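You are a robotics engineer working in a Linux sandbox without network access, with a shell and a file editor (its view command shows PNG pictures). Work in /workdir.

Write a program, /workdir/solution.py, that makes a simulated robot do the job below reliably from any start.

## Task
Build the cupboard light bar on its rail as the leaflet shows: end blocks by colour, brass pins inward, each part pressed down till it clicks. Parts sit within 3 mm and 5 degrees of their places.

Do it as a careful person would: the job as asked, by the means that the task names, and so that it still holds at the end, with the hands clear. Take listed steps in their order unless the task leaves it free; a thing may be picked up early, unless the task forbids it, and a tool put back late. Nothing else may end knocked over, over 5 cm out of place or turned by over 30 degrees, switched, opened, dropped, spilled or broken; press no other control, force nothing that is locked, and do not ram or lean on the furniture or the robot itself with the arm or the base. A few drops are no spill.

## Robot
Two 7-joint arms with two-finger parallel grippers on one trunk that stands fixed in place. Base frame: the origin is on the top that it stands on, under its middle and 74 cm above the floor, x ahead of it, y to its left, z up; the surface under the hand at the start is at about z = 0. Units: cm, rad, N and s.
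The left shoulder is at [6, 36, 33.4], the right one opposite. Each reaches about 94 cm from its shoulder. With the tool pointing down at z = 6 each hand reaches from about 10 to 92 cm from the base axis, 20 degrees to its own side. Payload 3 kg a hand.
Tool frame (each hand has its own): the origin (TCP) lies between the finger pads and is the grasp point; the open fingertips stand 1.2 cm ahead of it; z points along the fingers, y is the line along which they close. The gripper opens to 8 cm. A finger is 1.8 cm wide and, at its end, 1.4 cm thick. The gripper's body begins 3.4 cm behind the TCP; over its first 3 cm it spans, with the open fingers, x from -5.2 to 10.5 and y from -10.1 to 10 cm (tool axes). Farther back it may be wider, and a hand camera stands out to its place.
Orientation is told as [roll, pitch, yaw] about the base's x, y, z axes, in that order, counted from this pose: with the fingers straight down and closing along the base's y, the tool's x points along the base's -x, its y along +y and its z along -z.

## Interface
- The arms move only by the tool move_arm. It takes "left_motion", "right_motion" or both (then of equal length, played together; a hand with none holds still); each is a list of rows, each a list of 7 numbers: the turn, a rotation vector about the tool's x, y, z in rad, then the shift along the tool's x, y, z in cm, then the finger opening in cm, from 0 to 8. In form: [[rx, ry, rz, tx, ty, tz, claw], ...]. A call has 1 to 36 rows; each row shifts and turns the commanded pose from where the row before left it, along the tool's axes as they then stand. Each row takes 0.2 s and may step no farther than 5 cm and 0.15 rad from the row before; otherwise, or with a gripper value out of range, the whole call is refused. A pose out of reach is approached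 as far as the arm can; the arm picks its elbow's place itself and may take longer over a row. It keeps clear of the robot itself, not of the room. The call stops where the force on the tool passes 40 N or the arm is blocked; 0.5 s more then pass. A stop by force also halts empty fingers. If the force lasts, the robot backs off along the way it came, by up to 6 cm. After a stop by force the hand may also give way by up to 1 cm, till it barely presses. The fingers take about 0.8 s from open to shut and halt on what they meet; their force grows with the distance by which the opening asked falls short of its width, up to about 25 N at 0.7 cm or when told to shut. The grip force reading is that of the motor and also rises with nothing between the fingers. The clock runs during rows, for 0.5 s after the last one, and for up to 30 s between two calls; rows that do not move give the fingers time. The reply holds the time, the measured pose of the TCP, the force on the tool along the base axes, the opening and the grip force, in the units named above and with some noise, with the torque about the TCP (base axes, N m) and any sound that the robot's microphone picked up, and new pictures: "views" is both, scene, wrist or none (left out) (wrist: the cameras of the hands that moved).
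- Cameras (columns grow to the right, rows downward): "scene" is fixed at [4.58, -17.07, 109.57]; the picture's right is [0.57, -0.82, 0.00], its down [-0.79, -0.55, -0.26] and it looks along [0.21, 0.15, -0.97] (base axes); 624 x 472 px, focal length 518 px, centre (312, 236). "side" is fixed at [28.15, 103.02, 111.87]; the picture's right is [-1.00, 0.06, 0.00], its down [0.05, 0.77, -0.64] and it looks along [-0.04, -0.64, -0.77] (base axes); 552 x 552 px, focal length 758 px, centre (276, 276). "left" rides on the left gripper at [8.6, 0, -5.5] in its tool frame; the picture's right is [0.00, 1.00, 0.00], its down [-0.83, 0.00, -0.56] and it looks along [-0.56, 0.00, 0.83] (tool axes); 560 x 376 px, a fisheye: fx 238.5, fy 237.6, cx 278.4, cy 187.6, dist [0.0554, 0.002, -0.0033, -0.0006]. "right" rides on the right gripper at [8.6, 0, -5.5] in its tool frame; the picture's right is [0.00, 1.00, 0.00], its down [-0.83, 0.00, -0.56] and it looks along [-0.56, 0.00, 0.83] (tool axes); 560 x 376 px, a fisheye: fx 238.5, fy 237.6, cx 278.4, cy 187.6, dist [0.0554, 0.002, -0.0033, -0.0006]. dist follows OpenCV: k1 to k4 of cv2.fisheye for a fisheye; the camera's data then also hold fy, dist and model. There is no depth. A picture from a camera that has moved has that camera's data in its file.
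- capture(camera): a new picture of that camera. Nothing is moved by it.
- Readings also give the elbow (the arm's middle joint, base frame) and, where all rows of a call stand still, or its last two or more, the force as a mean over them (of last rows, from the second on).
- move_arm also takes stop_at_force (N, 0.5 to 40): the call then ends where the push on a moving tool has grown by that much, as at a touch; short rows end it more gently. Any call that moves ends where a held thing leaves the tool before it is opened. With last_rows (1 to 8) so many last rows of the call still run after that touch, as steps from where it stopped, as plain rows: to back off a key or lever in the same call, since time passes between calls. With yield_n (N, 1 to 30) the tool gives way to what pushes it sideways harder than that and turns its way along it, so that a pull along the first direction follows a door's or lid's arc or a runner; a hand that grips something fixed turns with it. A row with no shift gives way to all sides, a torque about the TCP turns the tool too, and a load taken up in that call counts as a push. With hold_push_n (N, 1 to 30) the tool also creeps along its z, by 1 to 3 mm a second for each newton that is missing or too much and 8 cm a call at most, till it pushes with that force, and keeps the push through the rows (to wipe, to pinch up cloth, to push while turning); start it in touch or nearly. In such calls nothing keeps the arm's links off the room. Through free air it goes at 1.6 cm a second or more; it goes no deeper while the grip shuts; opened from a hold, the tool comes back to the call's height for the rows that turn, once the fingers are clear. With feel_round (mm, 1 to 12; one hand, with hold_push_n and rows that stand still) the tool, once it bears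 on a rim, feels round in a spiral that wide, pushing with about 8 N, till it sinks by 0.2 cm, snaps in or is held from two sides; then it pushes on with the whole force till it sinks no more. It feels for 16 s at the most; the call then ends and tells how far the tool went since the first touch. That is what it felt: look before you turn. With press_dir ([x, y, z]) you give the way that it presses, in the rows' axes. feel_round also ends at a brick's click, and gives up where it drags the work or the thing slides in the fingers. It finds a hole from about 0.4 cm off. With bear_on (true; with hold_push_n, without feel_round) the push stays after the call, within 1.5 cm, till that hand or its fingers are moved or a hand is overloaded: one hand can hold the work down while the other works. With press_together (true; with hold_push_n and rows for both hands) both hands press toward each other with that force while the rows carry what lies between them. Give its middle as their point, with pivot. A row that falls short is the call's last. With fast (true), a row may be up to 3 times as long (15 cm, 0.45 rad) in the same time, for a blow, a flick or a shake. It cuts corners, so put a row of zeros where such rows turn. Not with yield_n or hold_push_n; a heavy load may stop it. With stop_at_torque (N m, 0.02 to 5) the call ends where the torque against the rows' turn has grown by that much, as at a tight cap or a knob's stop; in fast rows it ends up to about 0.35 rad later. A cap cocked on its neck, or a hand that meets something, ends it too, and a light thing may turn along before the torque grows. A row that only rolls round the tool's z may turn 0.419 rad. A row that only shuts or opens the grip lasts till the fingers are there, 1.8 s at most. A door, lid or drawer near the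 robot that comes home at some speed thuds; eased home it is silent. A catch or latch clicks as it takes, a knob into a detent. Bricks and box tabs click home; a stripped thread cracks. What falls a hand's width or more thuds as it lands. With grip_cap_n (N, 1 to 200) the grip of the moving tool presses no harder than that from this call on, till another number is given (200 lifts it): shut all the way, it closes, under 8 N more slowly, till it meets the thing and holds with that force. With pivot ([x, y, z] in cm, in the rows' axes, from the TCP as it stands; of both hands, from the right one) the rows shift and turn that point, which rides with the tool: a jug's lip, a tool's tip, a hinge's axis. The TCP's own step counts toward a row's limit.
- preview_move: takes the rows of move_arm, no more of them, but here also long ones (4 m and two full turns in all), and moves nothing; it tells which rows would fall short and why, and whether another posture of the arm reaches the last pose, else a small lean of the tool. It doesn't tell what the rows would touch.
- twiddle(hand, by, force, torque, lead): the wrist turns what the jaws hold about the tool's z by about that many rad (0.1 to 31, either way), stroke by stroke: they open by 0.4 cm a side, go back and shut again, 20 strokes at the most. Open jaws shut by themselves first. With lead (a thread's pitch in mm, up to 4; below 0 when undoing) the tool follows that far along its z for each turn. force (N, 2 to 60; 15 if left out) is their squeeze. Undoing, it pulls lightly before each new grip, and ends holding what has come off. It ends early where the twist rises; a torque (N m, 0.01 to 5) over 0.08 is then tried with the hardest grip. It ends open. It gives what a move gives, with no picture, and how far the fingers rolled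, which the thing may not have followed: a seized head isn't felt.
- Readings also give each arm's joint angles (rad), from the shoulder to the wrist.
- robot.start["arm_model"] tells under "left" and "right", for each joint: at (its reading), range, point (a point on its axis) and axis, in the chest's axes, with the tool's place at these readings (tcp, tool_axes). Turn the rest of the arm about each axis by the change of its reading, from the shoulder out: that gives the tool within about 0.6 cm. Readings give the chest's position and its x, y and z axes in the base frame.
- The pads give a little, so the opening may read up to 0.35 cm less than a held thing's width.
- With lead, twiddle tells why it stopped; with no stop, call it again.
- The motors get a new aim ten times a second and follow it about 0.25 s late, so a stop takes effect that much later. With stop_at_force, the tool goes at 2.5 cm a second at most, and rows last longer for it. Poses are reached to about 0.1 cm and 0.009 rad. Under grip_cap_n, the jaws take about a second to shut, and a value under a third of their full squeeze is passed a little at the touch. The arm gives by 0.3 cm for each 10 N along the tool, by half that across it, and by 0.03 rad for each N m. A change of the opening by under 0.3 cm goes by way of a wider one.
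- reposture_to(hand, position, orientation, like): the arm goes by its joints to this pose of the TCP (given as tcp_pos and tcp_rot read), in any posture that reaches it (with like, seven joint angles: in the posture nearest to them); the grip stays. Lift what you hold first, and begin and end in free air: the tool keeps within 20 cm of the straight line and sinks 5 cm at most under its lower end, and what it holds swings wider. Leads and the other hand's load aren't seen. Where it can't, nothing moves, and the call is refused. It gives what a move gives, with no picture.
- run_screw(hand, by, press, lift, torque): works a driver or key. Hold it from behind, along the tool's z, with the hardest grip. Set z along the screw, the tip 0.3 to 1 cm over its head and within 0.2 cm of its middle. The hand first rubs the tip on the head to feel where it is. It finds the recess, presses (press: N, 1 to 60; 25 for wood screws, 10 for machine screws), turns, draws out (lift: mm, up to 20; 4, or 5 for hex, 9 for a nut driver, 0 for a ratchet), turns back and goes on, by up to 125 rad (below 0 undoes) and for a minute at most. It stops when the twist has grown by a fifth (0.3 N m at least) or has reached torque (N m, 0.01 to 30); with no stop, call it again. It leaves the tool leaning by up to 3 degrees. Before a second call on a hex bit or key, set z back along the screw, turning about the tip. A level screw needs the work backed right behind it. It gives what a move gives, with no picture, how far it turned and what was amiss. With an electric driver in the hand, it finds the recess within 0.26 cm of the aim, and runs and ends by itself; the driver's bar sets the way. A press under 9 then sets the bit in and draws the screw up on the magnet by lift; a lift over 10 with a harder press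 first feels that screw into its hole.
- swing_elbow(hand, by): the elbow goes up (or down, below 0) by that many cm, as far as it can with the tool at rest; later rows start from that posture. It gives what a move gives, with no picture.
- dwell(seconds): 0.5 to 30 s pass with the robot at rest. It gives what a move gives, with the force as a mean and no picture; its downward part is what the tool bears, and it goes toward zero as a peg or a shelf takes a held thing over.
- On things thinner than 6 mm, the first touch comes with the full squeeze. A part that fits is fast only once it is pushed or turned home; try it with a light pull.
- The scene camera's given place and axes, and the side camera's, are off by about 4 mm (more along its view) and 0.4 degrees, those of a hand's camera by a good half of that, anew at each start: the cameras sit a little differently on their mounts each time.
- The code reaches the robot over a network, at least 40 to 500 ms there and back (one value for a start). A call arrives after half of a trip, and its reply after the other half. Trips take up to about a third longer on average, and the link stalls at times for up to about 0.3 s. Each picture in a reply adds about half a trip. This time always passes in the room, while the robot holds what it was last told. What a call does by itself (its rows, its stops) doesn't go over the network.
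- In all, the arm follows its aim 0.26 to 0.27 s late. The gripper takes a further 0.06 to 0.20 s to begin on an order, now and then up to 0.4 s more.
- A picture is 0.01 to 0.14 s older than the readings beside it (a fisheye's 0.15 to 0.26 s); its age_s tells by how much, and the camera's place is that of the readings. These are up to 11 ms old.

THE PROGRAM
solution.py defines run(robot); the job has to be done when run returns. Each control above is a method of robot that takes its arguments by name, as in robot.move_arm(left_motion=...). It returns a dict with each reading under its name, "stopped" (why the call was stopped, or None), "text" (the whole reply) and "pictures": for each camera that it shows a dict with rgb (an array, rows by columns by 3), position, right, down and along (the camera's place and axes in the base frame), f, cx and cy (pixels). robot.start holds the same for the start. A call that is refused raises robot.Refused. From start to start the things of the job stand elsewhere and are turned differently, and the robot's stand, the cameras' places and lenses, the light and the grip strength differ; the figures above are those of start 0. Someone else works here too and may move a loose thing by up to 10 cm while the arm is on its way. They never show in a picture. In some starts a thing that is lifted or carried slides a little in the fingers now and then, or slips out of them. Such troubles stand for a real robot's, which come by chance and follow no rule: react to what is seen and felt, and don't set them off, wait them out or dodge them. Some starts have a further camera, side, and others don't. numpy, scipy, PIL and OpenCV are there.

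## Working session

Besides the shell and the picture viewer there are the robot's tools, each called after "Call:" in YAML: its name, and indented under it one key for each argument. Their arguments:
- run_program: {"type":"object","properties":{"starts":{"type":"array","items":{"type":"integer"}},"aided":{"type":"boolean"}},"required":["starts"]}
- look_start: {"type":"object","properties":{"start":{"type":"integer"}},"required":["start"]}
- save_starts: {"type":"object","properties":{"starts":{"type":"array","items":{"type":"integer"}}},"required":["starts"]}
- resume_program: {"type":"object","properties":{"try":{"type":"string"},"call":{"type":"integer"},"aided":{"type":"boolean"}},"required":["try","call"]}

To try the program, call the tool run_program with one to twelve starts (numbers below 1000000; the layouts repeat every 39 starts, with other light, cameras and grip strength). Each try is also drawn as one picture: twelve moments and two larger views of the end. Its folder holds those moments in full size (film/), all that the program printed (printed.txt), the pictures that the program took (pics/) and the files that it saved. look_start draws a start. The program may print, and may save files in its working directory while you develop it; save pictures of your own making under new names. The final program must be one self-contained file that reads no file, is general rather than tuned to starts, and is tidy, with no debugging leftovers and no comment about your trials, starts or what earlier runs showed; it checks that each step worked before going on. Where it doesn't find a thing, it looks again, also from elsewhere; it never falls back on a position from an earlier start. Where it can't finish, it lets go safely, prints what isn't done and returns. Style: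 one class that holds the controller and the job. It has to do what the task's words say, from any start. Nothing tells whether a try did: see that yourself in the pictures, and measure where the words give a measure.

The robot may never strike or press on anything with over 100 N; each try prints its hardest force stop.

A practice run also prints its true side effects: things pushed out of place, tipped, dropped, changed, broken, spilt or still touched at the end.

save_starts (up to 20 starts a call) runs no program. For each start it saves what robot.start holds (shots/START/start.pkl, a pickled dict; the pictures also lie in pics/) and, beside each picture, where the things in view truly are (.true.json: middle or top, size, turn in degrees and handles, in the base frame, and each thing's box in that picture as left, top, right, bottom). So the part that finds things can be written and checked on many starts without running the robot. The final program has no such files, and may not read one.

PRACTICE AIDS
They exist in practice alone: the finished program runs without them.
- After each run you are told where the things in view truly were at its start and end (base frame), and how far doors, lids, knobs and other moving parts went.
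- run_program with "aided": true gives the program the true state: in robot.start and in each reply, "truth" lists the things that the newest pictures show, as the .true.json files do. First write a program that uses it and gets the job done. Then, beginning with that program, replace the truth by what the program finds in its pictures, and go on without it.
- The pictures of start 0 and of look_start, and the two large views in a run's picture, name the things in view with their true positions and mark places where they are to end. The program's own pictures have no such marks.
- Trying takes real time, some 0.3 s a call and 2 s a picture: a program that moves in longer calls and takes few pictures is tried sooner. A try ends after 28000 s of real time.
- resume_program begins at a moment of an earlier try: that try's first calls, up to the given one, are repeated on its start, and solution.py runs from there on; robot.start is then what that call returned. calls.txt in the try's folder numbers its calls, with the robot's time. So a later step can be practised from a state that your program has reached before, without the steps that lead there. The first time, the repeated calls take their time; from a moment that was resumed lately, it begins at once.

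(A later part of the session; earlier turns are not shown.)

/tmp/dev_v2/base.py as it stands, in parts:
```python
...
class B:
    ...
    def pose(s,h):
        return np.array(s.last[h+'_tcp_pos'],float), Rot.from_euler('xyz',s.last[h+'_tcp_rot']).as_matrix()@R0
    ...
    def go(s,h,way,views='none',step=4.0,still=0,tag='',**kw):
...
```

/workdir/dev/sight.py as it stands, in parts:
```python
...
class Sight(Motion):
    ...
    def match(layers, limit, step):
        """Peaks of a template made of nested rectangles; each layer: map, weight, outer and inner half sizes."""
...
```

```bash
cd /workdir/dev; cat job.py; echo -----; cat dbg.py build.py replay.py tplan.py ttumb.py
```

```text
from plan import *
#--
RAIL_KNOWN = (0.3, 0.3, 1e-3, 1e-4, 1e-4, 0.02)
HELD_FIRMLY = (0.3, 0.1, 0.005, 0.002, 0.002, 0.006)
HELD_ANYHOW = (0.6, 0.1, 0.4, 0.004, 0.2, 0.006)
MOST_STEPS = 45
MOST_SETBACKS = 12


class Job(Plan):
    def __init__(self, robot):
        super().__init__(robot)
        self.rail_goal = None
        self.carried = None

    def gaze(self, spots):
        """Pictures from above these spots (x, y, z, facing), by whichever hand gets there."""
        vantages = [vantage for vantage in (self.vantage(spot[:3], spot[3]) for spot in spots) if vantage]
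        views = []
        for hand, q in sorted(vantages, key=lambda vantage: vantage[0] != (self.busy or 'left')):
            if self.travel(hand, q):
                self.set_fingers(hand, 8)
                views.append(self.look(hand))
        return views

    def survey(self):
        """Finds the rail, the loose parts and all that stands in the way."""
        for hand in HANDS:
            self.park(hand)
            self.set_fingers(hand, 8)
        views = [self.look(camera) for camera in ('scene',) + HANDS]
        self.find_wall(views)
        rail = self.find_rail(views)
        for x in (15, 35):
            if rail is None:
                views += self.gaze([(x, y, 42, 0) for y in (65, 35, 5, -25)])
                rail = self.find_rail(views)
        require(rail, 'the rail is not in sight')
        x, y = rail.pose[:2, 3]
        rows = ((-10, 0, (36, 12, -12, -34)), (6, -np.pi / 2, (40, 14)), (6, np.pi / 2, (-14, -38)), (24, np.pi, (34, 0, -32)))
        views += self.gaze([(x + dx, y + dy, CLUTTER_HEIGHT + 7, facing) for dx, facing, column in rows for dy in column])
        doubt = 1 if self.rail is None else 0.1
        self.fit([rail], views, (1.0, 0.6, 0.3), calibrate=('scene',), doubt=doubt)
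        moved = self.rail is None or abs(apply(rail.pose, self.outline('rail')) - apply(self.rail.pose, self.outline('rail'))).max() > 2
        self.rail = rail
        self.find_wall(views)
        parts = self.find_parts(views, (0, y - 55), (self.wall, y + 55), doubt)
        self.loose = [part for kind in PLACES for part in [part for part in parts if part.kind == kind][:len(self.free_places(kind))]]
        self.map_room(views)
        if moved:
            self.rail_goal = self.better_rail_pose()
        debug(self, 'survey', views, parts)

    def check_place(self, thing, view):
        """Brings the pose of the thing under the hand up to date; it must still be where it was."""
        before = thing.pose
        self.fit([thing], [view], (0.6, 0.3, 0.15, 0.1), [RAIL_KNOWN if thing is self.rail else FLAT])
        debug(self, 'pre', view, thing, before)
        require(thing.support > 0.55 and np.linalg.norm((thing.pose - before)[:2, 3]) < 1, f'the {thing.kind} is not where it was')
        self.find_pin(thing, [view])
        require(abs(wrap(heading(thing.pose) - heading(before))) < 0.2, f'the {thing.kind} lies another way round')

    def approach(self, plans):
        """Takes a hand over a thing, by the first of these plans that the arm can follow; returns that plan."""
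        tried = []
        for plan in islice(plans, 40):
            if len(tried) < 8 and not any(other.hand == plan.hand and abs(other.posture - plan.posture).max() < 0.25 for other in tried):
                debug(self, 'plan', plan)
                if self.travel(plan.hand, plan.posture) and self.can_follow(plan.hand, [plan.pick, *plan.route, plan.goal @ plan.grip]):
                    return plan
                debug(self, 'plan fails')
                tried.append(plan)
        raise RuntimeError('there is no way to the next part')

    def take(self, plans):
        plan = self.approach(plans)
        hand, thing = plan.hand, plan.thing
        self.shunned.append((hand, plan.pick))
        self.set_fingers(hand, plan.opening)
        offset = np.linalg.inv(thing.pose) @ plan.pick
        self.check_place(thing, self.look(hand))
        pick = thing.pose @ offset
        require(self.move(hand, [raised(pick, 2.6)], step=1, rest=1), 'the hand did not get to the part')
        self.settle(hand, raised(pick, 2.2))
        require(self.move(hand, [raised(pick, 0.2)], step=0.35, stop_at_force=7), 'the fingers met something')
        self.settle(hand, pick)
        plan.held = pose(*(np.linalg.inv(self.tool(hand)) @ pick)[:3, 3] * (1, 0, 1)) @ np.linalg.inv(plan.grip)
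        self.set_fingers(hand, 0)
        self.carried = plan
        self.check_grip(plan)
        return plan

    def check_grip(self, plan):
        require(-0.45 < self.reply[plan.hand + '_opening'] - plan.width < plan.opening - plan.width - 0.6, f'the {plan.thing.kind} is not in the hand')

    def carry(self, plan):
        arrived = self.move(plan.hand, plan.route[:1], step=1.5) and self.move(plan.hand, plan.route[1:], rest=2)
        self.check_grip(plan)
        require(arrived, f'the {plan.thing.kind} did not get there')

    def release(self, hand):
        self.set_fingers(hand, self.reply[hand + '_opening'] + PLAY)
        self.carried = None
        self.move(hand, [raised(self.aim[hand], LOOK_HEIGHT)], step=1.5)

    def lay_down(self, plan, goal):
        self.move(plan.hand, [raised(goal, 1.5)], step=1, stop_at_force=6) and self.move(plan.hand, [raised(goal, -0.5)], step=0.2, stop_at_force=3)
        plan.thing.pose = self.tool(plan.hand) @ plan.held
        plan.thing.pose = pose(*plan.thing.pose[:2, 3], yaw=heading(plan.thing.pose))
        self.release(plan.hand)

    def shift(self, plans):
        """Moves a loose part, or the rail, to a better spot on the table."""
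        plan = self.take(plans)
        self.carry(plan)
        self.lay_down(plan, plan.goal @ plan.grip)
        self.shunned.pop()

    def measure(self, plan):
        """Finds the rail and the held part in one picture, so that the camera's own errors cancel.
        Returns the part's pose in the tool's frame; None if it can't be made out."""
        hand, part = plan.hand, plan.thing
        view, tool, mount, rail = self.look(hand), self.tool(hand), self.mounts[hand], self.rail.pose
        fits = []
        for freedom, reach, doubt in ((HELD_FIRMLY, 0.3, 0), (HELD_ANYHOW, 0.8, 0.2)):
            part.pose = tool @ plan.held
            self.fit([self.rail], [view], (0.8, 0.4), [RAIL_KNOWN])
            self.fit([self.rail, part], [view], (reach, reach / 2, 0.15, 0.1), [RAIL_KNOWN, freedom], (hand,), 0.3)
            fits.append((part.support - doubt, self.rail.support, self.rail.pose, np.linalg.inv(tool @ plan.held) @ part.pose))
            self.mounts[hand], self.rail.pose = mount, rail
        support, rail_support, rail, slid = max(fits, key=lambda fit: fit[0])
        debug(self, 'measure', plan, view, fits)
        require(rail_support > 0.4, 'the rail is not where it was')
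        self.rail.pose = rail
        if abs(slid[0, 3]) < 0.25:
            slid[0, 3] *= 0.6
        return plan.held @ slid if support > 0.4 and abs(slid[2, 0]) < 0.25 else None

    def press_home(self, plan, place):
        """Lines the part up by sight and presses it down; tells whether it clicked into its seat."""
        hand, entry = plan.hand, ENTRY[plan.thing.kind] + 0.2
        self.clicked = False
        for attempt in range(3):
            held = self.measure(plan)
            if held is None:
                break
            aside = pose(0.15 * self.leeway(place) * (attempt == 0 and plan.thing.kind not in ('link', 'cover')))
            seat = self.rail.pose @ aside @ place @ np.linalg.inv(held)
            self.settle(hand, raised(seat, max(self.tool(hand)[2, 3] - seat[2, 3], entry)))
            if attempt == 0:
                free = self.move(hand, [raised(seat, entry)], step=0.3, stop_at_force=4)
                debug(self, 'lower', plan, seat, free)
                self.move(hand, [] if free else [raised(self.aim[hand], 0.2)], rest=1)
                continue
            debug(self, 'before', plan, seat, None)
            self.move(hand, [raised(seat, -1.2)], step=0.1, stop_at_force=12)
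            debug(self, 'press', plan, seat, 12)
            if not self.clicked:
                self.feel_for_seat(hand)
                debug(self, 'press', plan, seat, 'feel')
            if self.clicked:
                return True
            self.check_grip(plan)
            self.move(hand, [raised(self.aim[hand], entry)], step=0.3, rest=2)
        return False

    def leave_seated(self, plan):
        """Lets go of a part that has clicked; if it pops out again, takes hold once more and presses harder."""
        hand, seat = plan.hand, self.aim[plan.hand]
        for _ in range(3):
            self.release(hand)
            if self.clicked:
                return
            self.move(hand, [seat], step=0.35, stop_at_force=7)
            self.set_fingers(hand, 0)
            self.carried = plan
            self.move(hand, [raised(seat, -1.2)], step=0.1, stop_at_force=25)
        raise RuntimeError(f'the {plan.thing.kind} does not stay in')

    def mount(self, plans):
        plan = self.take(plans)
        part = plan.thing
        place = np.linalg.inv(self.rail.pose) @ plan.goal
        self.carry(plan)
        if not self.press_home(plan, place):
            print(f'The {part.kind} did not click in; it is put back and taken anew.')
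            return self.let_go()
        self.leave_seated(plan)
        part.place = pose(*np.round(place[:3, 3], 2), yaw=np.pi * (place[0, 0] < 0))
        self.loose = [other for other in self.loose if other is not part]
        self.seated.append(part)
        self.shunned.pop()
        debug(self, 'seated', plan)

    def make_room(self):
        """Draws the rail to where the hand can work on it, after clearing its way."""
        goal = SimpleNamespace(kind='rail', pose=self.rail_goal)
        for part in self.loose:
            if self.box_gap(goal, apply(part.pose, self.outline(part.kind))).min() < 1.4:
                return self.shift(self.shifting_plans([part], goal))
        self.shift(self.plans([self.rail], goal.pose[None], awkward=True))
        self.rail_goal = None
        self.survey()

    def next_step(self, kind):
        """Mounts one part of this kind, or first moves one that lies awkwardly to a better spot."""
        parts = [part for part in self.loose if part.kind == kind]
        require(parts, f'no {kind} is in sight')
        direct = self.mounting_plans(parts)
        best = next(direct, None)
        if best is None or best.cost > 12 and not hasattr(best.thing, 'shifted'):
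            shifts = self.shifting_plans([best.thing] if best else parts, self.rail)
            other = next(shifts, None)
            require(best or other, f'there is no way to take the {kind}')
            if best is None or other and other.cost < best.cost:
                other.thing.shifted = True
                return self.shift(chain([other], shifts))
        self.mount(chain([best], direct))

    def let_go(self):
        """Puts what the hand holds back where it came from and gets the hand clear."""
        plan, hand = self.carried, self.busy
        if plan and self.reply[hand + '_opening'] > 0.5:
            nearest = np.linalg.norm((plan.route - self.tool(hand))[:, :2], axis=(1, 2)).argmin()
            self.move(hand, [raised(self.aim[hand], plan.route[nearest, 2, 3] - self.aim[hand][2, 3])], step=1)
            self.move(hand, plan.route[nearest::-1])
            self.lay_down(plan, raised(self.aim[hand], plan.pick[2, 3] - self.aim[hand][2, 3]))
        elif hand and self.aim[hand][2, 3] < 7:
            self.move(hand, [raised(self.aim[hand], LOOK_HEIGHT)], step=1.5)
        self.carried = None

    def missing(self):
        return [kind for kind in PLACES for _ in self.free_places(kind)]

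    def run(self):
        setbacks, steps = [], 0
        while self.missing() and steps < MOST_STEPS and len(setbacks) < MOST_SETBACKS and setbacks[-1:] * 3 != (setbacks[-3:] or None):
            try:
                self.survey()
                while self.missing() and steps < MOST_STEPS:
                    steps += 1
                    self.make_room() if self.rail_goal is not None else self.next_step(self.missing()[0])
            except (RuntimeError, self.robot.Refused) as trouble:
                print(f'Setback: {trouble}.')
                debug(self, 'setback', trouble)
                setbacks.append((str(trouble), len(self.seated)))
                self.let_go()
        for hand in HANDS:
            self.park(hand)
        print('Not mounted: ' + ', '.join(self.missing()) if self.missing() else 'The light bar is built.')
-----


import pickle as _pk, time as _time
np.set_printoptions(suppress=True, precision=2, linewidth=200)
_N = [0]
def _rv(T): return np.degrees(Rotation.from_matrix(T[:3, :3]).as_rotvec())
def _keep(m, name, views, **more):
    _N[0] += 1
    out = [dict(cam=v.camera, frame=v.frame, read=v.read, pic=dict(v.pic, rgb=cv2.imencode('.png', v.pic['rgb'])[1])) for v in views]
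    state = {k: getattr(m, k) for k in ('rail', 'loose', 'seated', 'mounts', 'wall', 'table_hues')}
    _pk.dump(dict(start={k: v for k, v in m.robot.start.items() if k != 'pictures'}, views=out, state=state, **more), open(f'{_N[0]:03d}_{name}.pkl', 'wb'))
    return _N[0]
_view_of = LightBar.view_of
def _vo(self, camera, picture):
    v = _view_of(self, camera, picture); v.pic = picture
    v.read = {k: x for k, x in self.reply.items() if k not in ('pictures', 'text')}
    return v
LightBar.view_of = _vo
def _log(*a):
    with open('log.txt', 'a') as f: print(*a, file=f)
def debug(m, what, *a):
    t = m.reply['time']
    if isinstance(what, dict):
        if what.get('stopped') and 'as much as was asked' not in what['stopped'] or 'out of reach' in what['text'] or what.get('heard') not in (None, 'snap'):
            _log(f'  {t:.0f} REPLY', [l[:160] for l in what['text'].split('\n') if not l.startswith(('left_', 'right_', 'chest', 'time', 'head', 'truth', 'left joints', 'right joints'))])
        elif what.get('heard'): _log(f'  {t:.0f} heard', what['heard'])
    elif what == 'survey':
        _log(f'{t:.0f} survey #{_keep(m, "survey", a[0])} views {len(a[0])} found {len(a[1])} kept {len(m.loose)} seated {len(m.seated)} wall {m.wall} rail', m.rail.pose[:2, 3], '%.1f' % np.degrees(heading(m.rail.pose)), 'sup %.2f' % m.rail.support, 'goal', m.rail_goal is not None, 'cpu %.0f' % _time.process_time())
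    elif what == 'plan':
        p = a[0]; g = np.linalg.inv(p.thing.pose) @ p.pick @ DOWN
        _log(f'{t:.0f} plan', p.thing.kind, p.thing.pose[:2, 3].round(1), '->', p.goal[:3, 3].round(1), p.hand, 'cost %.1f' % p.cost, 'grip', g[:3, 3].round(1), Rotation.from_matrix(g[:3, :3]).as_euler('xyz').round(2), 'q', p.posture.round(1))
    elif what == 'way':
        if not a[2]: _log(f'  {t:.0f} NO WAY', a[0], m.joints(a[0]).tolist(), a[1].round(3).tolist())
    elif what == 'pre':
        v, w, before = a; D = np.linalg.inv(before) @ w.pose
        _log(f'  pre #{_keep(m, "pre", [v], thing=w, before=before)} sup %.2f' % w.support, D[:2, 3], '%.1f' % _rv(D)[2])
    elif what == 'measure':
        p, v, fits = a; D = np.linalg.inv(m.rail.pose) @ fits[0][2]
        _log(f'  meas #{_keep(m, "meas", [v], thing=p.thing, held=p.held, mount=m.mounts[p.hand], rail0=m.rail.pose, fits=fits)} rail %.2f' % fits[0][1], D[:2, 3], '%.2f' % _rv(D)[2], '| firm %.2f' % fits[0][0], fits[0][3][:2, 3], '| loose %.2f' % (fits[1][0] + .2), fits[1][3][[0, 2], 3], '%.1f' % _rv(fits[1][3])[1], 'LOOSE' * int(fits[1][0] > fits[0][0]), 'op', m.reply[p.hand + '_opening'])
    elif what in ('lower', 'before', 'press'):
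        p, seat, x = a; T = m.tool(p.hand); e = (T - seat)[:3, 3] @ m.rail.pose[:3, :3]
        if what != 'lower' or not x: _log(f'  {what}', x, e, 'CLICK' * m.clicked, m.reply[p.hand + '_force'])
    elif what == 'seated':
        _log(f'  {t:.0f} SEATED', a[0].thing.kind, len(m.seated))
    elif what == 'setback':
        _log(f'  {t:.0f} SETBACK', a[0], m.busy, m.busy and (m.tool(m.busy)[:3, 3], m.reply[m.busy + '_opening']))
    else:
        _log(f'  {t:.0f}', str(what)[:300])
"""Merges the mixins into one class; with 'final', strips the debug hooks."""
import re,sys
final='final' in sys.argv
heads,inits,bodies=[],[],[]
for name in ('motion','sight','plan','job'):
    s=open(f'/workdir/dev/{name}.py').read().split('#--\n')[-1]
    head,body=re.split(r'^class .*:\n',s,flags=re.M)
    m=re.match(r'    def __init__\(self, robot\):\n((?:        .*\n)+)\n',body)
    inits.append(m.group(1).replace('        super().__init__(robot)\n','')); bodies.append(body[m.end():].rstrip()+'\n'); heads.append(head)
consts,funcs=[],[]
for h in heads:
    i=h.find('\ndef '); consts.append((h if i<0 else h[:i]).strip()); funcs+=[h[i:].strip()] if i>=0 else []
titles=['Arms','Sight','Planning','The job']
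out='\n\n'.join(consts)+'\n\n\n'+'\n\n\n'.join(funcs)+'\n\n\nclass LightBar:\n    """Builds the cupboard light bar on its rail."""\n\n    def __init__(self, robot):\n'+''.join(inits)+''.join(f'\n    # {t}\n\n{b}' for t,b in zip(titles,bodies))
out=out.replace('def debug(*args):\n    pass\n\n\n','')
if final: out=re.sub(r'^ *debug\(.*\n','',out,flags=re.M).replace('Refused as error:','Refused:')
else: out+=open('/workdir/dev/dbg.py').read()
out+='\n\ndef run(robot):\n    LightBar(robot).run()\n'
if not final:
    for extra in [a for a in sys.argv[1:] if a.endswith('.py')]: out+=open(extra).read()
open('/workdir/solution.py','w').write(out); compile(out,'s','exec'); print(len(out.split('\n')),'lines')
import sys,time,pickle,glob,copy; sys.path.insert(0,'/workdir/dev')
from job import *; import util
from tclose import draw
np.set_printoptions(suppress=True,precision=2,linewidth=170)
def rv(T): return np.degrees(Rotation.from_matrix(T[:3,:3]).as_rotvec())
def load(run,n=None):
    f=run if n is None else glob.glob(f'/workdir/runs/{run}/{n:03d}_*.pkl')[0]
    d=pickle.load(open(f,'rb')); m=Job(SimpleNamespace(start=d['start'])); vars(m).update(d['state']); V=[]
    for v in d['views']:
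        m.reply=v['read']; V.append(m.view_of(v['cam'],dict(v['pic'],rgb=cv2.imdecode(v['pic']['rgb'],1))))
    m.aim={h:m.tool(h) for h in HANDS}
    return m,V,d
if __name__=='__main__':
    ims=[]
    for a in sys.argv[2:]:
        m,V,d=load(sys.argv[1],int(a)); t=d['thing']
        S=4; im=draw(m,V[0],[m.rail,t] if t is not m.rail else [t],S); c=(m.project(V[0],t.pose[None,:3,3])[0]*S).astype(int)
        ims.append(np.pad(im,((400,400),(400,400),(0,0)))[c[1]+400-260:c[1]+400+260,c[0]+400-230:c[0]+400+230])
    util.sheet(ims,4,'a.png')
"""Plans whole jobs on saved surveys, without the robot."""
import os,pickle,sys,time,glob
from replay import *
def prepared(n):
    fs=sorted(glob.glob(f'/workdir/runs/*_start{n}/001_survey.pkl'))
    f=f'/tmp/prep{n}.pkl'
    if fs:
        d=pickle.load(open(fs[-1],'rb')); m=Job(SimpleNamespace(start=d['start']))
        if not os.path.exists(f) or os.path.getmtime(f)<os.path.getmtime(fs[-1]):
            m,V,d=load(fs[-1]); m.map_room(V)
            pickle.dump({k:getattr(m,k) for k in('rail','loose','wall','field','corner')},open(f,'wb'))
    else:
        d=util.survey(n); m=Job(SimpleNamespace(start=d['start']))
    vars(m).update(pickle.load(open(f,'rb'))); m.reply=d['views'][0]['read']; m.aim={h:m.tool(h) for h in HANDS}; return m
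def show(tag,p,t0):
    g=np.linalg.inv(p.thing.pose)@p.pick@DOWN
    print('  ',tag,p.thing.kind,p.thing.pose[:2,3].round(0),'->',p.goal[:2,3].round(0),p.hand,'cost %.1f'%p.cost,'grip',g[:3,3].round(1),Rotation.from_matrix(g[:3,:3]).as_euler('xyz').round(2),'q',p.posture.round(1),'%.1fs'%(time.time()-t0))
def go(m,p,Q):
    h=p.hand; m.opening[h]=p.width+.9
    if m.busy not in(None,h) and not m.way(m.busy,Q[m.busy],m.arms[m.busy].rest): print('   NO WAY to park',m.busy,Q[m.busy])
    for o in HANDS:
        if o!=h: Q[o]=m.arms[o].rest
    w=m.way(h,Q[h],p.posture)
    if not w: print('   NO WAY',h,Q[h],p.posture)
    drop=p.goal@p.grip
    Q[h]=m.follow(h,p.posture[None],np.array([p.pick,*p.route,drop,raised(drop,3),raised(drop,5.5)]))[0][0,-1]; m.busy=h
if __name__=='__main__':
  for n in map(int,sys.argv[1:]):
    m=prepared(n); print(n,len(m.loose),'rail cost',m.rail_cost(m.rail.pose[None])); Q={h:m.arms[h].rest for h in HANDS}; T0=time.time()
    B=m.better_rail_pose()
    if B is not None:
        print('  better',B[:2,3]-m.rail.pose[:2,3],heading(B)-heading(m.rail.pose),m.rail_cost(B[None])); ghost=SimpleNamespace(kind='rail',pose=B)
        for part in m.loose:
            if m.box_gap(ghost,apply(part.pose,m.outline(part.kind))).min()<1.5:
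                t0=time.time(); p=next(m.shifting_plans([part],ghost),None)
                if p: show('clear',p,t0); go(m,p,Q); part.pose=p.goal
                else: print('  CANNOT clear',part.kind,part.pose[:2,3])
        t0=time.time(); p=next(m.plans([m.rail],B[None],0,True),None)
        if p: show('drag',p,t0); go(m,p,Q)
        else: print('  CANNOT drag')
        m.rail.pose=B
    for kind in PLACES:
        for _ in range(12):
            parts=[p for p in m.loose if p.kind==kind]
            if not parts: break
            t0=time.time(); p=next(m.mounting_plans(parts),None)
            if p and p.cost>12 and not getattr(p.thing,'shifted',0):
                p2=next(m.shifting_plans([p.thing],m.rail),None)
                if p2 and p2.cost<p.cost: show('prefer shift to %.0f'%p.cost,p2,t0); go(m,p2,Q); p2.thing.pose=p2.goal; p2.thing.shifted=1; continue
            if p:
                if p.cost>10: show('mount',p,t0)
                go(m,p,Q); m.loose=[x for x in m.loose if x is not p.thing]; p.thing.place=np.linalg.inv(m.rail.pose)@p.goal; m.seated.append(p.thing); continue
            p=next(m.shifting_plans(parts,m.rail),None)
            if p: show('shift',p,t0); go(m,p,Q); p.thing.pose=p.goal
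            else: print('  CANNOT',kind,[x.pose[:2,3].round(1) for x in parts]); break
    print('  %.0f s'%(time.time()-T0))
from replay import *
KIND={'light rail':'rail','lamp module':'lamp','power block':'power block','sensor block':'sensor block','link piece':'link','opal cover':'cover'}
fs=sorted(glob.glob('/workdir/runs/0*_start*/*_close.pkl')); ims=[]
for k in list(map(int,sys.argv[1:])) or range(len(fs)):
    m,V,d=load(fs[k]); t=d['truth']; kind=KIND[t['name']]; t0=time.time()
    p=m.find_tumbled(kind,V,np.array(t['centre'])+(1,-1,0))
    h={'lamp':2.15,'power block':2.25,'sensor block':2.25}.get(kind,SIZE[kind][2])
    c=apply(p.pose,np.array([[0,0,h/2]]))[0]
    print(k,kind,'tilt %d/%d'%(np.degrees(np.arccos(p.pose[2,2])),t['tilt']),'yaw %d'%(np.degrees(wrap(2*(heading(p.pose)-np.radians(t['yaw']))))/2),'err',c-t['centre'],'sup %.2f ev %d rival %d'%(p.support,p.evidence,p.rival),'%.1fs'%(time.time()-t0))
```

```bash
cd /workdir/runs; for s in 2 7; do echo == $s; awk '/plan cover/{f=1} f' 014_start$s/log.txt | grep -v -E '^  pre ' | cut -c1-175 | head -60; done
```

```text
== 2
643 plan cover [42.  23.1] -> [29.8  1.2  0.5] left cost 2.0 grip [0.  0.  2.2] [0.   0.   3.14] q [ 0.3  0.1 -0.   2.8 -0.   0.2 -1.2]
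  meas #40 rail 0.79 [-0.13 -0.03] -0.32 | firm 0.62 [ 0.06 -0.02] | loose 0.61 [-0.08 -0.12] 0.7  op 3.56
  meas #41 rail 0.87 [ 0.05 -0.01] 0.02 | firm 0.61 [ 0.03 -0.02] | loose 0.60 [0.02 0.  ] 0.3  op 3.56
  before None [0.02 0.02 1.61]  [-0.3, -0.1, -1.2]
  press 12 [0.02 0.1  0.03]  [-0.8, 0.4, 0.6]
  694 REPLY ['the left tool went since the first touch: [0.03, 0.01, 0.02]', 'heard: pop, pop, snap', 'stopped in row 3 (left hand): it sank and bears again, or is held from t
  press feel [0.03 0.05 0.02] CLICK [0.0, -2.1, -0.5]
  697 SEATED cover 12
697 plan cover [10.5  5.7] -> [29.7 11.3  0.5] right cost 5.1 grip [-0.   0.   2.4] [ 0.   -0.2   3.14] q [ 0.7  0.3  0.6  2.6  0.1  0.4 -2.1]
  meas #43 rail 0.70 [0.02 0.  ] -0.09 | firm 0.73 [ 0.05 -0.01] | loose 0.56 [-0.7  -0.36] 2.0  op 3.55
  meas #44 rail 0.72 [0.06 0.01] -0.02 | firm 0.80 [-0.01  0.01] | loose 0.55 [-0.59 -0.22] 1.9  op 3.55
  before None [0.02 0.   1.61]  [0.1, 0.2, -0.7]
  press 12 [-0.01 -0.01 -0.  ]  [-0.7, 0.2, 1.5]
  press feel [-0.12  0.01  0.02]  [-0.1, -1.1, 9.1]
  meas #45 rail 0.74 [-0.04 -0.  ] 0.08 | firm 0.75 [ 0. -0.] | loose 0.74 [-0.11  0.06] -0.7  op 3.55
  before None [ 0.03 -0.    1.54]  [-0.9, -0.5, 0.4]
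  press 12 [-0.06  0.05  0.03]  [0.5, -0.1, 0.0]
  press feel [-0.11  0.07  0.02]  [0.4, 0.3, 7.7]
798 plan cover [43.5 -0. ] -> [29.7 11.3  0.5] right cost 6.3 grip [ 0.  -0.   2.2] [0. 0. 0.] q [ 0.8  0.4 -0.   2.3 -0.   0.4 -0.8]
  meas #47 rail 0.66 [ 0.1  -0.03] -0.23 | firm 0.70 [-0.05  0.01] | loose 0.71 [-0.02 -0.06] -0.1  op 3.55
  meas #48 rail 0.79 [-0.01  0.01] 0.04 | firm 0.79 [-0.13  0.01] | loose 0.79 [-0.11 -0.04] -0.1  op 3.55
  before None [-0.03 -0.03  1.55]  [0.7, -0.8, -0.6]
  press 12 [-0.04  0.01  0.03]  [0.0, 0.5, 0.9]
  851 REPLY ['the right tool went since the first touch: [-0.01, 0.03, 0.0]', 'heard: pop']
  press feel [-0.07  0.01  0.02]  [0.4, -0.6, 6.2]
  meas #49 rail 0.71 [ 0.06 -0.02] 0.77 | firm 0.74 [-0.13 -0.  ] | loose 0.74 [-0.08 -0.06] -0.1  op 3.55
  before None [ 0.02 -0.    1.57]  [-0.9, 0.7, -0.5]
  press 12 [ 0.05 -0.02  0.03]  [-0.8, 0.2, 1.1]
  press feel [-0.07  0.06  0.04]  [-0.2, -1.4, 8.1]
896 plan cover [10.4  5.2] -> [29.6 11.1  0.5] right cost 6.8 grip [ 1.  -0.   2.5] [-0.   0.5 -0. ] q [1.3 0.3 0.1 2.5 0.6 0.8 0.5]
  meas #51 rail 0.72 [ 0.09 -0.04] 0.11 | firm 0.74 [-0.06  0.04] | loose 0.78 [0.01 0.14] -1.9  op 3.54
  meas #52 rail 0.63 [-0.06  0.04] 0.35 | firm 0.80 [-0.01  0.02] | loose 0.77 [ 0.   -0.18] -0.1  op 3.54
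  before None [ 0.02 -0.01  1.61]  [-0.8, 0.0, -0.3]
  press 12 [-0.01  0.02  0.02]  [-0.2, 0.1, 1.1]
  press feel [-0.08  0.07  0.01]  [0.1, -0.4, 6.2]
  meas #53 rail 0.66 [ 0.07 -0.03] -0.18 | firm 0.68 [-0.    0.01] | loose 0.70 [ 0.05 -0.27] -0.7  op 3.54
  before None [0.02 0.02 1.63]  [0.7, 0.5, 0.2]
  press 12 [-0.08  0.03  0.03]  [0.2, -0.1, 0.9]
  press feel [-0.16  0.09  0.03]  [0.2, 0.4, 6.0]
992 plan cover [10.6  4.8] -> [29.6 11.   0.5] left cost 7.7 grip [ 0.  -0.   2.4] [ 0.   -0.2   3.14] q [ 0.8  0.   0.7  2.9  0.9  0.2 -2.2]
  meas #55 rail 0.69 [-0.15  0.15] 0.74 | firm 0.61 [-0.06 -0.05] | loose 0.62 [-0.66 -0.29] 2.4  op 3.53
  meas #56 rail 0.76 [ 0.05 -0.01] -0.04 | firm 0.54 [-0.   -0.03] | loose 0.64 [-0.13  0.05] -0.9  op 3.53
  before None [-0.01  0.    1.58]  [-0.7, -0.5, 0.2]
  press 12 [ 0.02 -0.1   0.01]  [-0.8, 0.1, 1.9]
  1048 REPLY ['the left tool went since the first touch: [0.08, 0.12, 0.01]', 'heard: pop, snap', 'stopped in row 3 (left hand): it sank and bears again, or is held from two s
  press feel [-0.13  0.03  0.01] CLICK [-1.5, 0.4, 3.2]
  1051 SEATED cover 13
1051 plan cover [43.6 -0. ] -> [30.3 -8.9  0.5] left cost 6.4 grip [0.  0.  2.2] [0.   0.   3.14] q [ 0.8  0.4 -0.   2.3  0.   0.4 -0.8]
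  meas #58 rail 0.76 [-0.14  0.15] 0.26 | firm 0.71 [ 0.02 -0.03] | loose 0.72 [-0.06 -0.14] 0.4  op 3.55
  meas #59 rail 0.87 [ 0.   -0.07] 0.23 | firm 0.77 [ 0.06 -0.02] | loose 0.76 [ 0.01 -0.07] 0.1  op 3.55
  before None [-0.01 -0.02  1.71]  [0.0, -0.4, 0.1]
  press 12 [0.02 0.06 0.  ]  [0.2, 0.7, 1.2]
  1102 REPLY ['the left tool went since the first touch: [-0.05, -0.02, 0.02]', 'heard: pop, snap', 'stopped in row 3 (left hand): it sank and bears again, or is held from two
  press feel [0.05 0.02 0.01] CLICK [0.2, 2.0, 3.1]
  1105 SEATED cover 14
1105 plan cover [45.8  9.2] -> [29.3 21.3  0.5] left cost 11.9 grip [-1.   0.   2.5] [0.   0.5  3.14] q [ 0.9  0.4 -0.1  2.3 -0.7  0.7 -0.7]
  meas #61 rail 0.70 [0.16 0.05] -0.29 | firm 0.76 [-0.04 -0.03] | loose 0.83 [-0.    0.08] -0.8  op 3.53
  meas #62 rail 0.70 [-0.03  0.05] 0.06 | firm 0.86 [-0.   -0.03] | loose 0.85 [-0.01  0.12] 0.2  op 3.53
  before None [-0.03  0.03  1.55]  [0.0, 0.2, -0.2]
  1136 heard snap
== 7
798 plan cover [38.6 13.8] -> [28.2 10.5  0.5] right cost 1.3 grip [-0.  -0.   2.2] [ 0.  0. -0.] q [ 0.9  0.5  0.1  2.  -0.1  0.6 -0.9]
  meas #43 rail 0.83 [-0.01  0.03] 0.00 | firm 0.66 [-0.02  0.06] | loose 0.66 [-0.02 -0.  ] 0.0  op 3.52
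  meas #44 rail 0.93 [0.01 0.01] -0.05 | firm 0.73 [-0.08  0.06] | loose 0.70 [-0.04  0.09] -1.4  op 3.52
  before None [0.04 0.03 1.58]  [-0.8, -0.5, 0.0]
  press 12 [-0.09  0.03  0.04]  [-1.8, -1.2, 0.8]
  848 REPLY ['the right tool went since the first touch: [0.03, 0.05, 0.0]', 'heard: pop']
  press feel [-0.15  0.05  0.02]  [-0.1, 2.0, 5.3]
  meas #45 rail 0.85 [-0.11  0.09] 0.31 | firm 0.64 [-0.04  0.05] | loose 0.65 [-0.06  0.01] 0.1  op 3.52
  before None [0.05 0.02 1.57]  [-0.4, -0.1, -1.7]
  press 12 [0.06 0.04 0.01]  [-0.8, 0.2, 0.1]
  874 REPLY ['the right tool went since the first touch: [-0.01, 0.08, 0.0]', 'heard: pop']
  press feel [-0.03  0.03 -0.  ]  [3.2, -2.7, 9.5]
892 plan cover [ 37.4 -13.5] -> [28.3  0.6  0.5] right cost 1.8 grip [0.  0.  2.2] [0. 0. 0.] q [ 0.6  0.1 -0.   2.8 -0.   0.2 -2. ]
  meas #47 rail 0.91 [ 0.07 -0.15] 0.10 | firm 0.63 [-0.13  0.04] | loose 0.61 [-0.01 -0.2 ] -1.2  op 3.51
  meas #48 rail 0.87 [ 0.04 -0.03] 0.09 | firm 0.56 [-0.07  0.04] | loose 0.72 [-0.04 -0.22] 0.1  op 3.51
  before None [0.02 0.   1.64]  [0.0, 0.0, 0.2]
  press 12 [-0.    0.02  0.27]  [0.4, -0.3, 2.3]
  press feel [-0.1   0.06  0.27]  [0.9, 2.1, 8.5]
  meas #49 rail 0.90 [0.01 0.04] 0.08 | firm 0.46 [-0.11  0.05] | loose 0.59 [ 0.   -0.02] -3.2  op 3.51
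  before None [-0.01  0.08  1.65]  [0.5, 0.6, 0.4]
  press 12 [ 0.01 -0.    0.28]  [0.5, 0.1, 0.0]
  969 REPLY ['the right tool went since the first touch: [-0.01, -0.04, 0.02]', 'heard: pop, snap', 'stopped in row 3 (right hand): it sank and bears again, or is held from tw
  press feel [ 0.05 -0.    0.29] CLICK [-1.2, -0.7, 1.5]
  972 SEATED cover 12
972 plan cover [38.4 13.8] -> [28.3 -9.5  0.5] left cost 2.6 grip [0.  0.  2.2] [0.   0.   3.14] q [ 0.6  0.1 -0.   2.7 -0.   0.3 -0.6]
  meas #51 rail 0.87 [-0.12  0.02] 0.56 | firm 0.80 [ 0.05 -0.04] | loose 0.81 [ 0.  -0.1] -0.0  op 3.51
  meas #52 rail 0.77 [0.   0.01] -0.05 | firm 0.77 [ 0.05 -0.02] | loose 0.78 [ 0.02 -0.05] -0.1  op 3.51
  before None [-0.01  0.09  1.61]  [0.0, 0.3, -1.3]
  1009 heard snap
  press 12 [-0.03  0.08  0.01] CLICK [-1.2, 0.5, 0.4]
  1012 SEATED cover 13
1012 plan cover [43.4  0.8] -> [36.   7.6  0. ] left cost 3.2 grip [-0.   0.   2.2] [ 0.    0.   -1.57] q [ 0.8  0.4 -0.   2.3  0.   0.4  0.8]
1042 plan cover [35.9  7.6] -> [28.2 10.6  0.5] right cost 1.5 grip [-0.  -0.   2.2] [0. 0. 0.] q [ 1.   0.4 -0.   2.3  0.   0.5 -0.6]
  meas #55 rail 0.79 [0.08 0.02] 0.11 | firm 0.70 [-0.07  0.05] | loose 0.76 [-0.02 -0.07] 0.1  op 3.51
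  meas #56 rail 0.75 [-0.03 -0.  ] -0.05 | firm 0.74 [-0.05  0.05] | loose 0.71 [-0.02 -0.05] 0.1  op 3.51
  before None [ 0.05 -0.01  1.61]  [-0.4, -0.1, 0.6]
  1079 heard snap
  press 12 [-0.03  0.06  0.  ] CLICK [-0.5, -0.1, -0.3]
  1082 SEATED cover 14
1082 plan cover [27.3 35.3] -> [36.  21.5  0. ] right cost 10.2 grip [-0.  -0.5  2.4] [ 0.   -0.2   1.57] q [ 1.2  0.8  0.1  1.5  0.1  0.6 -0.6]
  1082 it found no way there; nothing moved
1116 plan cover [36.  21.5] -> [28.1 20.5  0.5] right cost 1.7 grip [0.  0.  2.2] [ 0.  0. -0.] q [ 1.1  0.7 -0.   1.8  0.   0.7 -0.5]
  meas #59 rail 0.85 [-0.09  0.05] -0.08 | firm 0.69 [-0.04  0.04] | loose 0.73 [ 0.02 -0.13] -0.2  op 3.54
  meas #60 rail 0.91 [0.01 0.02] -0.06 | firm 0.72 [-0.09  0.04] | loose 0.52 [0.01 0.11] -2.6  op 3.54
  before None [-0.   -0.02  1.58]  [-0.1, 0.8, -0.4]
  1151 heard snap
  press 12 [0.01 0.   0.03] CLICK [-0.1, 0.2, -0.1]
  1154 SEATED cover 15
```

```bash
cd /workdir/runs; cat > /tmp/tab.py <<'E'
import glob,re,sys,collections
C=collections.defaultdict(collections.Counter)
for f in sorted(glob.glob(f'/workdir/runs/{sys.argv[1]}_start*/log.txt')):
    kind=None; snd=''
    for l in open(f):
        m=re.match(r'\d+ plan (\w+)',l)
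        if m: kind=m.group(1)
        m=re.search(r"heard:? ([a-z, ]+)",l)
        if m: snd=m.group(1).strip()
        m=re.match(r'  press (\w+)',l)
        if m: C[kind][(m.group(1),snd)]+=1; snd=''
for k in C: print(k,dict(C[k]))
E
python /tmp/tab.py 014; grep -n "" 014_start2/calls.txt | sed -n '1,3p'; awk '$0 ~ /./' 014_start2/calls.txt | grep -n -E " (6[5-9][0-9])\.[0-9]" | head -20; ls 014_start2 | head -80 | tr '\n' ' '
```

```text
lamp {('12', 'snap'): 43}
power {('12', 'snap'): 8}
sensor {('12', 'snap'): 8}
link {('12', ''): 9, ('feel', ''): 2, ('12', 'snap'): 30, ('feel', 'snap'): 8, ('12', 'pop'): 1}
cover {('12', ''): 20, ('feel', 'pop, pop, pop, snap'): 1, ('12', 'snap'): 14, ('feel', 'pop, pop, snap'): 3, ('feel', ''): 6, ('feel', 'pop'): 3, ('feel', 'pop, snap'): 6, ('feel', 'pop, pop'): 1}
1:1 2.8 s reposture_to
2:2 4.1 s move_arm
3:3 5.4 s move_arm
336:336 651.0 s move_arm
337:337 652.0 s reposture_to
338:338 654.1 s move_arm
339:339 655.2 s reposture_to
340:340 657.0 s move_arm
341:341 658.6 s move_arm
342:342 665.2 s move_arm
343:343 665.5 s capture
344:344 667.1 s reposture_to
345:345 669.6 s move_arm
346:346 670.6 s move_arm
347:347 671.0 s capture
348:348 672.5 s reposture_to
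349:349 677.8 s move_arm
350:350 694.2 s move_arm
351:351 695.6 s move_arm
352:352 697.2 s move_arm
001_survey.pkl 002_pre.pkl 003_meas.pkl 004_meas.pkl 005_pre.pkl 006_meas.pkl 007_meas.pkl 008_pre.pkl 009_meas.pkl 010_meas.pkl 011_pre.pkl 012_pre.pkl 013_meas.pkl 014_meas.pkl 015_pre.pkl 016_meas.pkl 017_meas.pkl 018_pre.pkl 019_meas.pkl 020_meas.pkl 021_pre.pkl 022_meas.pkl 023_meas.pkl 024_pre.pkl 025_meas.pkl 026_meas.pkl 027_pre.pkl 028_pre.pkl 029_meas.pkl 030_meas.pkl 031_pre.pkl 032_pre.pkl 033_meas.pkl 034_meas.pkl 035_pre.pkl 036_pre.pkl 037_meas.pkl 038_meas.pkl 039_pre.pkl 040_meas.pkl 041_meas.pkl 042_pre.pkl 043_meas.pkl 044_meas.pkl 045_meas.pkl 046_pre.pkl 047_meas.pkl 048_meas.pkl 049_meas.pkl 050_pre.pkl 051_meas.pkl 052_meas.pkl 053_meas.pkl 054_pre.pkl 055_meas.pkl 056_meas.pkl 057_pre.pkl 058_meas.pkl 059_meas.pkl 060_pre.pkl 061_meas.pkl 062_meas.pkl calls.txt film film.png log.txt pics printed.txt solution.py 
```

```bash
cd /workdir/dev; cat base.py; cat toss.py | head -50; cat /workdir/runs/014_start2/printed.txt | tail -30
```

```text
import numpy as np, cv2, pickle, math, time
from scipy.spatial.transform import Rotation as Rot
R0=np.diag([-1.,1.,-1.])
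def ori(yaw,pitch=0,roll=0):
    return Rot.from_euler('xyz',[roll,pitch,yaw]).as_matrix()@R0
class B:
    def __init__(s,robot):
        s.r=robot; s.last=robot.start; s.n=0
        s.cmd={h:s.pose(h) for h in('left','right')}
    def pose(s,h):
        return np.array(s.last[h+'_tcp_pos'],float), Rot.from_euler('xyz',s.last[h+'_tcp_rot']).as_matrix()@R0
    def rows(s,h,way,step=4.0,turn=0.14):
        p,R=s.cmd[h]; rows=[]
        for q,Q,c in way:
            q=np.array(q,float)
            rv=Rot.from_matrix(R.T@Q).as_rotvec()
            n=max(1,int(np.ceil(max(np.linalg.norm(q-p)/step,np.linalg.norm(rv)/turn))))
            d=(q-p)/n
            for i in range(n):
                rows.append([*(rv/n),*(R.T@d),min(8,max(0,c))])
                R=R@Rot.from_rotvec(rv/n).as_matrix()
            p=q
        s.cmd[h]=(p,R)
        return [[float(x) for x in r] for r in rows]
    def go(s,h,way,views='none',step=4.0,still=0,tag='',**kw):
        rows=s.rows(h,way,step)
        rows+= [[0,0,0,0,0,0,rows[-1][6]]]*still
        while rows:
            s.last=s.r.move_arm(**{h+'_motion':rows[:36]},views=views if len(rows)<=36 else 'none',**kw); rows=rows[36:]
            if s.last['stopped'] or 'out of reach' in s.last['text']: 
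                s.show(h,tag); s.cmd[h]=s.pose(h); return s.last
        s.show(h,tag)
        return s.last
    def show(s,h,tag=''):
        l=s.last; p,R=s.pose(h); q,Q=s.cmd[h]
        extra=[x for x in l['text'].split('\n') if not x.startswith(('left_','right_','chest','time','left joints','right joints','truth'))]
        print(tag,'t',l['time'],l[h+'_tcp_pos'],'err',np.round(p-q,2),np.round(Rot.from_matrix(R@Q.T).as_rotvec(),3),'F',l.get(h+'_mean force',l[h+'_force']),'op',l[h+'_opening'],l[h+'_finger_force'],l['stopped'] or '',extra or '')
    def keep(s,name,cam):
        pickle.dump({'pic':s.last['pictures'][cam],'read':{k:v for k,v in s.last.items() if k!='pictures'}},open(name+'.pkl','wb'))
    def truth(s,name,near):
        c=[t for t in s.last['truth'] if t['name']==name]
        return min(c,key=lambda t:np.hypot(t['centre'][0]-near[0],t['centre'][1]-near[1])) if c else None

def run(robot):
    m = LightBar(robot); rng = np.random.default_rng(int(robot.start['left_tcp_pos'][0] * 100) + int(robot.start['time']))
    for h in HANDS: m.park(h)
    def truths():
        m.park('right'); out = {}
        for c in ('scene', 'right'):
            for t in robot.capture(camera=c)['truth']: out[tuple(t['centre'])] = t
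        return list(out.values())
    T = truths(); m.survey() if robot.start['time'] == 0 else None
    rail = [t for t in T if t['name'] == 'light rail'][0]; rx, ry = rail['centre'][:2]
    h = 'right'; m.field = None
    def go(P):
        q, good = m.postures(h, P[None]); c = np.where(good, m.strain(h, q), np.inf)
        return np.isfinite(c.min()) and m.travel(h, q[c.argmin()])
    for rnd in range(3):
        done = 0
        for t in rng.permutation([t for t in T if t is not rail and t['name'] != 'light rail']):
            x, y, z = t['centre']
            if not (17 < x < 47 and -14 < y < (30 if x > 27 else 16)) or done >= 8 or abs(x - rx) < 0.5 and t['tilt'] == 0: continue
            yaw = np.radians(t['yaw']); yaw = wrap(2 * yaw) / 2
            if not go(pose(x, y, 38, yaw=yaw) @ DOWN): continue
            m.set_fingers(h, {'link piece': 4, 'opal cover': 5.4}.get(t['name'], 4.6))
            m.move(h, [pose(x, y, 7, yaw=yaw) @ DOWN]); ok = m.move(h, [pose(x, y, max(1.6, t['foot_top_z'][0] + 1.7), yaw=yaw) @ DOWN], step=.6, stop_at_force=6)
            m.set_fingers(h, 0); m.move(h, [raised(m.aim[h], 9)], step=2)
            if m.reply[h + '_opening'] > .5:
                on = rng.random() < .35; X = rx + rng.uniform(-2.5, 2.5) if on else rng.choice([rng.uniform(19, 24), rng.uniform(35, 41), rng.uniform(35, 41)]); Y = rng.uniform(-6, 20)
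                roll = rng.choice([-1, 1]) * rng.uniform(.5, 1.1); pitch = rng.uniform(-.3, .5); yw = rng.uniform(-.7, .7)
                P = pose(X, Y, 0, roll, pitch, yw) @ DOWN; c, r = m.hand_balls(P, 5); P = raised(P, 4.5 - (c[:, 2] - r).min())
                m.move(h, [pose(X, Y, 14, yaw=yw) @ DOWN, raised(P, 3), P]); m.set_fingers(h, 6); done += 1
                m.move(h, [pose(X, Y, 16, yaw=yw) @ DOWN])
            m.move(h, [raised(m.aim[h], 38 - m.aim[h][2, 3])])
        T = truths()
        views = [m.look(c) for c in ('scene',) + HANDS]
        rows = ((-10, 0, (36, 12, -12, -34)), (6, -np.pi / 2, (40, 14)), (6, np.pi / 2, (-14, -38)), (24, np.pi, (34, 0, -32)))
        views += m.gaze([(rx + dx, ry + dy, CLUTTER_HEIGHT + 7, facing) for dx, facing, column in rows for dy in column])
        m.find_wall(views); m.rail = m.find_rail(views) or m.rail; m.loose = []; m.map_room(views)
        _keep(m, 'wide', views, truth=T)
        for t in T:
            x, y, z = t['centre']
            if t['name'] != 'light rail' and (t['tilt'] > 3 or t['foot_top_z'][0] > .2 and abs(x - rx) > .15):
                print(rnd, t['name'], t['centre'], t['yaw'], t['tilt'], t['foot_top_z'])
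                _keep(m, 'close', m.gaze([(x - 8 * np.cos(a), y - 8 * np.sin(a), 18, a) for a in np.arange(4) * np.pi / 2]), truth=t)
        for hh in HANDS: m.park(hh)
        m.field = None
The cover did not click in; it is put back and taken anew.
The cover did not click in; it is put back and taken anew.
The cover did not click in; it is put back and taken anew.
The light bar is built.
```

```bash
cd /workdir/dev; cat > /tmp/e1.py <<'E'

def run(robot):
    b=B(robot); h='left'
    p,R=b.pose(h)
    def tr():
        T=robot.capture(camera=h)['truth']
        print('   ',[(t['name'][:5],t['centre'],t['yaw'],t['tilt']) for t in T if abs(t['centre'][0]-p[0])<3 and abs(t['centre'][1]-p[1])<7])
    tr()
    b.go(h,[(p-(0,0,1.3),R,0)],step=.15,tag='down',stop_at_force=12); 
    for k in range(9):
        q=b.cmd[h][0]
        b.go(h,[(q-(0,0,.1),R,0)],still=3,tag=f'step{k}'); tr()
        if b.last[h+'_force'][2]>22: break
    print(b.last['text'])
E
cat base.py /tmp/e1.py > ../solution.py
```

```text
(no output)
```

Call:
resume_program:
  try: "014_start2"
  call: 348
  aided: true

```text
start 2: the program ran to its end; ended at 689 s after 20 calls; force stops 0; side effects: lb cover0 is still touched; lb cover0 does not stay where it was left; picture: runs/019_start2/film.png
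truly, at the start (base frame, cm): light rail middle [29.9, 6.3, 0.6], turned -90.0 degrees; lamp module middle [58.1, 35.9, 1.1], turned 149.0 degrees; lamp module middle [21.2, 4.4, 1.1], turned -85.0 degrees; lamp module middle [38.4, 1.6, 1.1], turned -87.0 degrees; lamp module middle [39.5, -12.8, 1.1], turned -66.0 degrees; power block middle [40.3, 32.0, 1.1], turned -99.0 degrees; sensor block middle [40.8, -24.5, 1.1], turned 64.0 degrees; link piece middle [33.2, 36.1, 0.7], turned -148.0 degrees; link piece middle [35.6, 17.4, 0.7], turned 129.0 degrees; link piece middle [45.4, -12.4, 0.7], turned -93.0 degrees; link piece middle [45.9, -17.6, 0.7], turned -82.0 degrees; link piece middle [36.6, 23.6, 0.7], turned 83.0 degrees; opal cover middle [42.0, 23.1, 1.2], turned -88.0 degrees; opal cover middle [45.8, 9.2, 1.2], turned -118.0 degrees; opal cover middle [43.5, 0.0, 1.2], turned -90.0 degrees; opal cover middle [10.5, 5.7, 1.2], turned -165.0 degrees
truly, at the end (base frame, cm): light rail middle [29.8, 5.9, 0.6], turned -89.0 degrees; lamp module middle [29.8, 10.9, 1.6], turned -89.0 degrees; lamp module middle [29.9, 0.9, 1.6], turned -90.0 degrees; lamp module middle [29.7, 20.9, 1.6], turned -89.0 degrees; lamp module middle [30.0, -9.1, 1.6], turned -89.0 degrees; power block middle [29.6, 28.0, 1.6], turned -89.0 degrees; sensor block middle [30.1, -16.2, 1.6], turned -89.0 degrees; link piece middle [30.0, -14.1, 2.6], turned -89.0 degrees; link piece middle [29.7, 15.9, 2.7], turned 90.0 degrees; link piece middle [29.9, -4.1, 2.7], turned -90.0 degrees; link piece middle [29.8, 5.9, 2.6], turned -89.0 degrees; link piece middle [29.6, 25.9, 2.6], turned 90.0 degrees; opal cover middle [29.8, 1.1, 2.3], turned -90.0 degrees; opal cover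 middle [45.8, 9.2, 1.2], turned -118.0 degrees; opal cover middle [43.5, 0.0, 1.2], turned -90.0 degrees; opal cover middle [10.5, 5.7, 1.2], turned -165.0 degrees
], -89.0, 0), ('link ', [30.0, 5.9, 2.6], -89.0, 0), ('opal ', [29.8, 1.1, 3.1], -90.0, 0)]
step4 t 680.2 [29.92, 1.15, 3.95] err [0.16 0.01 0.35] [-0.004  0.002  0.004] F [2.36, 0.27, 8.42] op 3.54 32.6  
    [('light', [30.0, 5.9, 0.6], -89.0, 0), ('lamp ', [30.0, 0.9, 1.6], -89.0, 0), ('link ', [30.1, -4.1, 2.7], -89.0, 0), ('link ', [30.0, 5.9, 2.6], -89.0, 0), ('opal ', [29.9, 1.1, 2.9], -90.0, 0)]
step5 t 682.3 [29.83, 1.17, 3.39] err [ 0.07  0.03 -0.11] [0.005 0.008 0.002] F [2.56, -0.27, 1.22] op 3.54 32.7  
    [('light', [29.8, 5.9, 0.6], -89.0, 0), ('lamp ', [29.9, 0.9, 1.6], -90.0, 0), ('link ', [29.9, -4.1, 2.7], -90.0, 0), ('link ', [29.8, 5.9, 2.6], -89.0, 0), ('opal ', [29.8, 1.1, 2.4], -90.0, 1)]
step6 t 684.5 [29.82, 1.17, 3.39] err [ 0.06  0.03 -0.01] [0.005 0.008 0.002] F [2.19, -1.41, 1.49] op 3.54 32.5  
    [('light', [29.8, 5.9, 0.6], -89.0, 0), ('lamp ', [29.9, 0.9, 1.6], -90.0, 0), ('link ', [29.9, -4.1, 2.7], -90.0, 0), ('link ', [29.8, 5.9, 2.6], -89.0, 0), ('opal ', [29.8, 1.1, 2.4], -90.0, 1)]
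step7 t 686.7 [29.82, 1.16, 3.37] err [0.06 0.02 0.07] [0.007 0.009 0.002] F [0.57, -0.58, 2.82] op 3.54 32.9  
    [('light', [29.8, 5.9, 0.6], -89.0, 0), ('lamp ', [29.9, 0.9, 1.6], -90.0, 0), ('link ', [29.9, -4.1, 2.7], -90.0, 0), ('link ', [29.8, 5.9, 2.6], -89.0, 0), ('opal ', [29.8, 1.1, 2.4], -90.0, 1)]
step8 t 688.8 [29.82, 1.14, 3.35] err [0.06 0.   0.15] [0.008 0.008 0.002] F [2.95, -0.52, 4.66] op 3.54 32.6  
    [('light', [29.8, 5.9, 0.6], -89.0, 0), ('lamp ', [29.9, 0.9, 1.6], -90.0, 0), ('link ', [29.9, -4.1, 2.7], -90.0, 0), ('link ', [29.8, 5.9, 2.6], -89.0, 0), ('opal ', [29.8, 1.1, 2.3], -90.0, 1)]
time: 688.8
left_tcp_pos: [29.82, 1.14, 3.35]
left_tcp_rot: [-0.004, 0.01, -1.566]
left_force: [2.9, -0.5, 4.3]
left_mean force: [2.95, -0.52, 4.66]
left_ft_torque: [0.18, -0.03, 0.0]
left_opening: 3.54
left_finger_force: 32.6
left_joint angles: [0.848, 0.347, 0.089, 2.609, -0.171, 0.201, -0.466]
left_elbow: [17.8, 21.87, 60.21]
right_tcp_pos: [30.02, -50.01, 54.97]
right_tcp_rot: [-0.003, -0.002, 0.001]
right_force: [0.7, -0.5, 0.0]
right_mean force: [0.14, 0.23, 0.04]
right_ft_torque: [-0.02, 0.02, 0.01]
right_opening: 3.63
right_finger_force: 0.0
right_joint angles: [-0.536, -0.82, 0.005, 2.22, 0.002, 1.738, -0.534]
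right_elbow: [-9.23, -27.03, 61.06]
left joints allow a turn about the tool's z of: [3.84, -3.491]
chest position: [-0.01, -0.02, 33.41]
chest axes: [[1.0, 0.0, 0.0001], [0.0, 1.0, 0.0], [-0.0001, 0.0, 1.0]]
```

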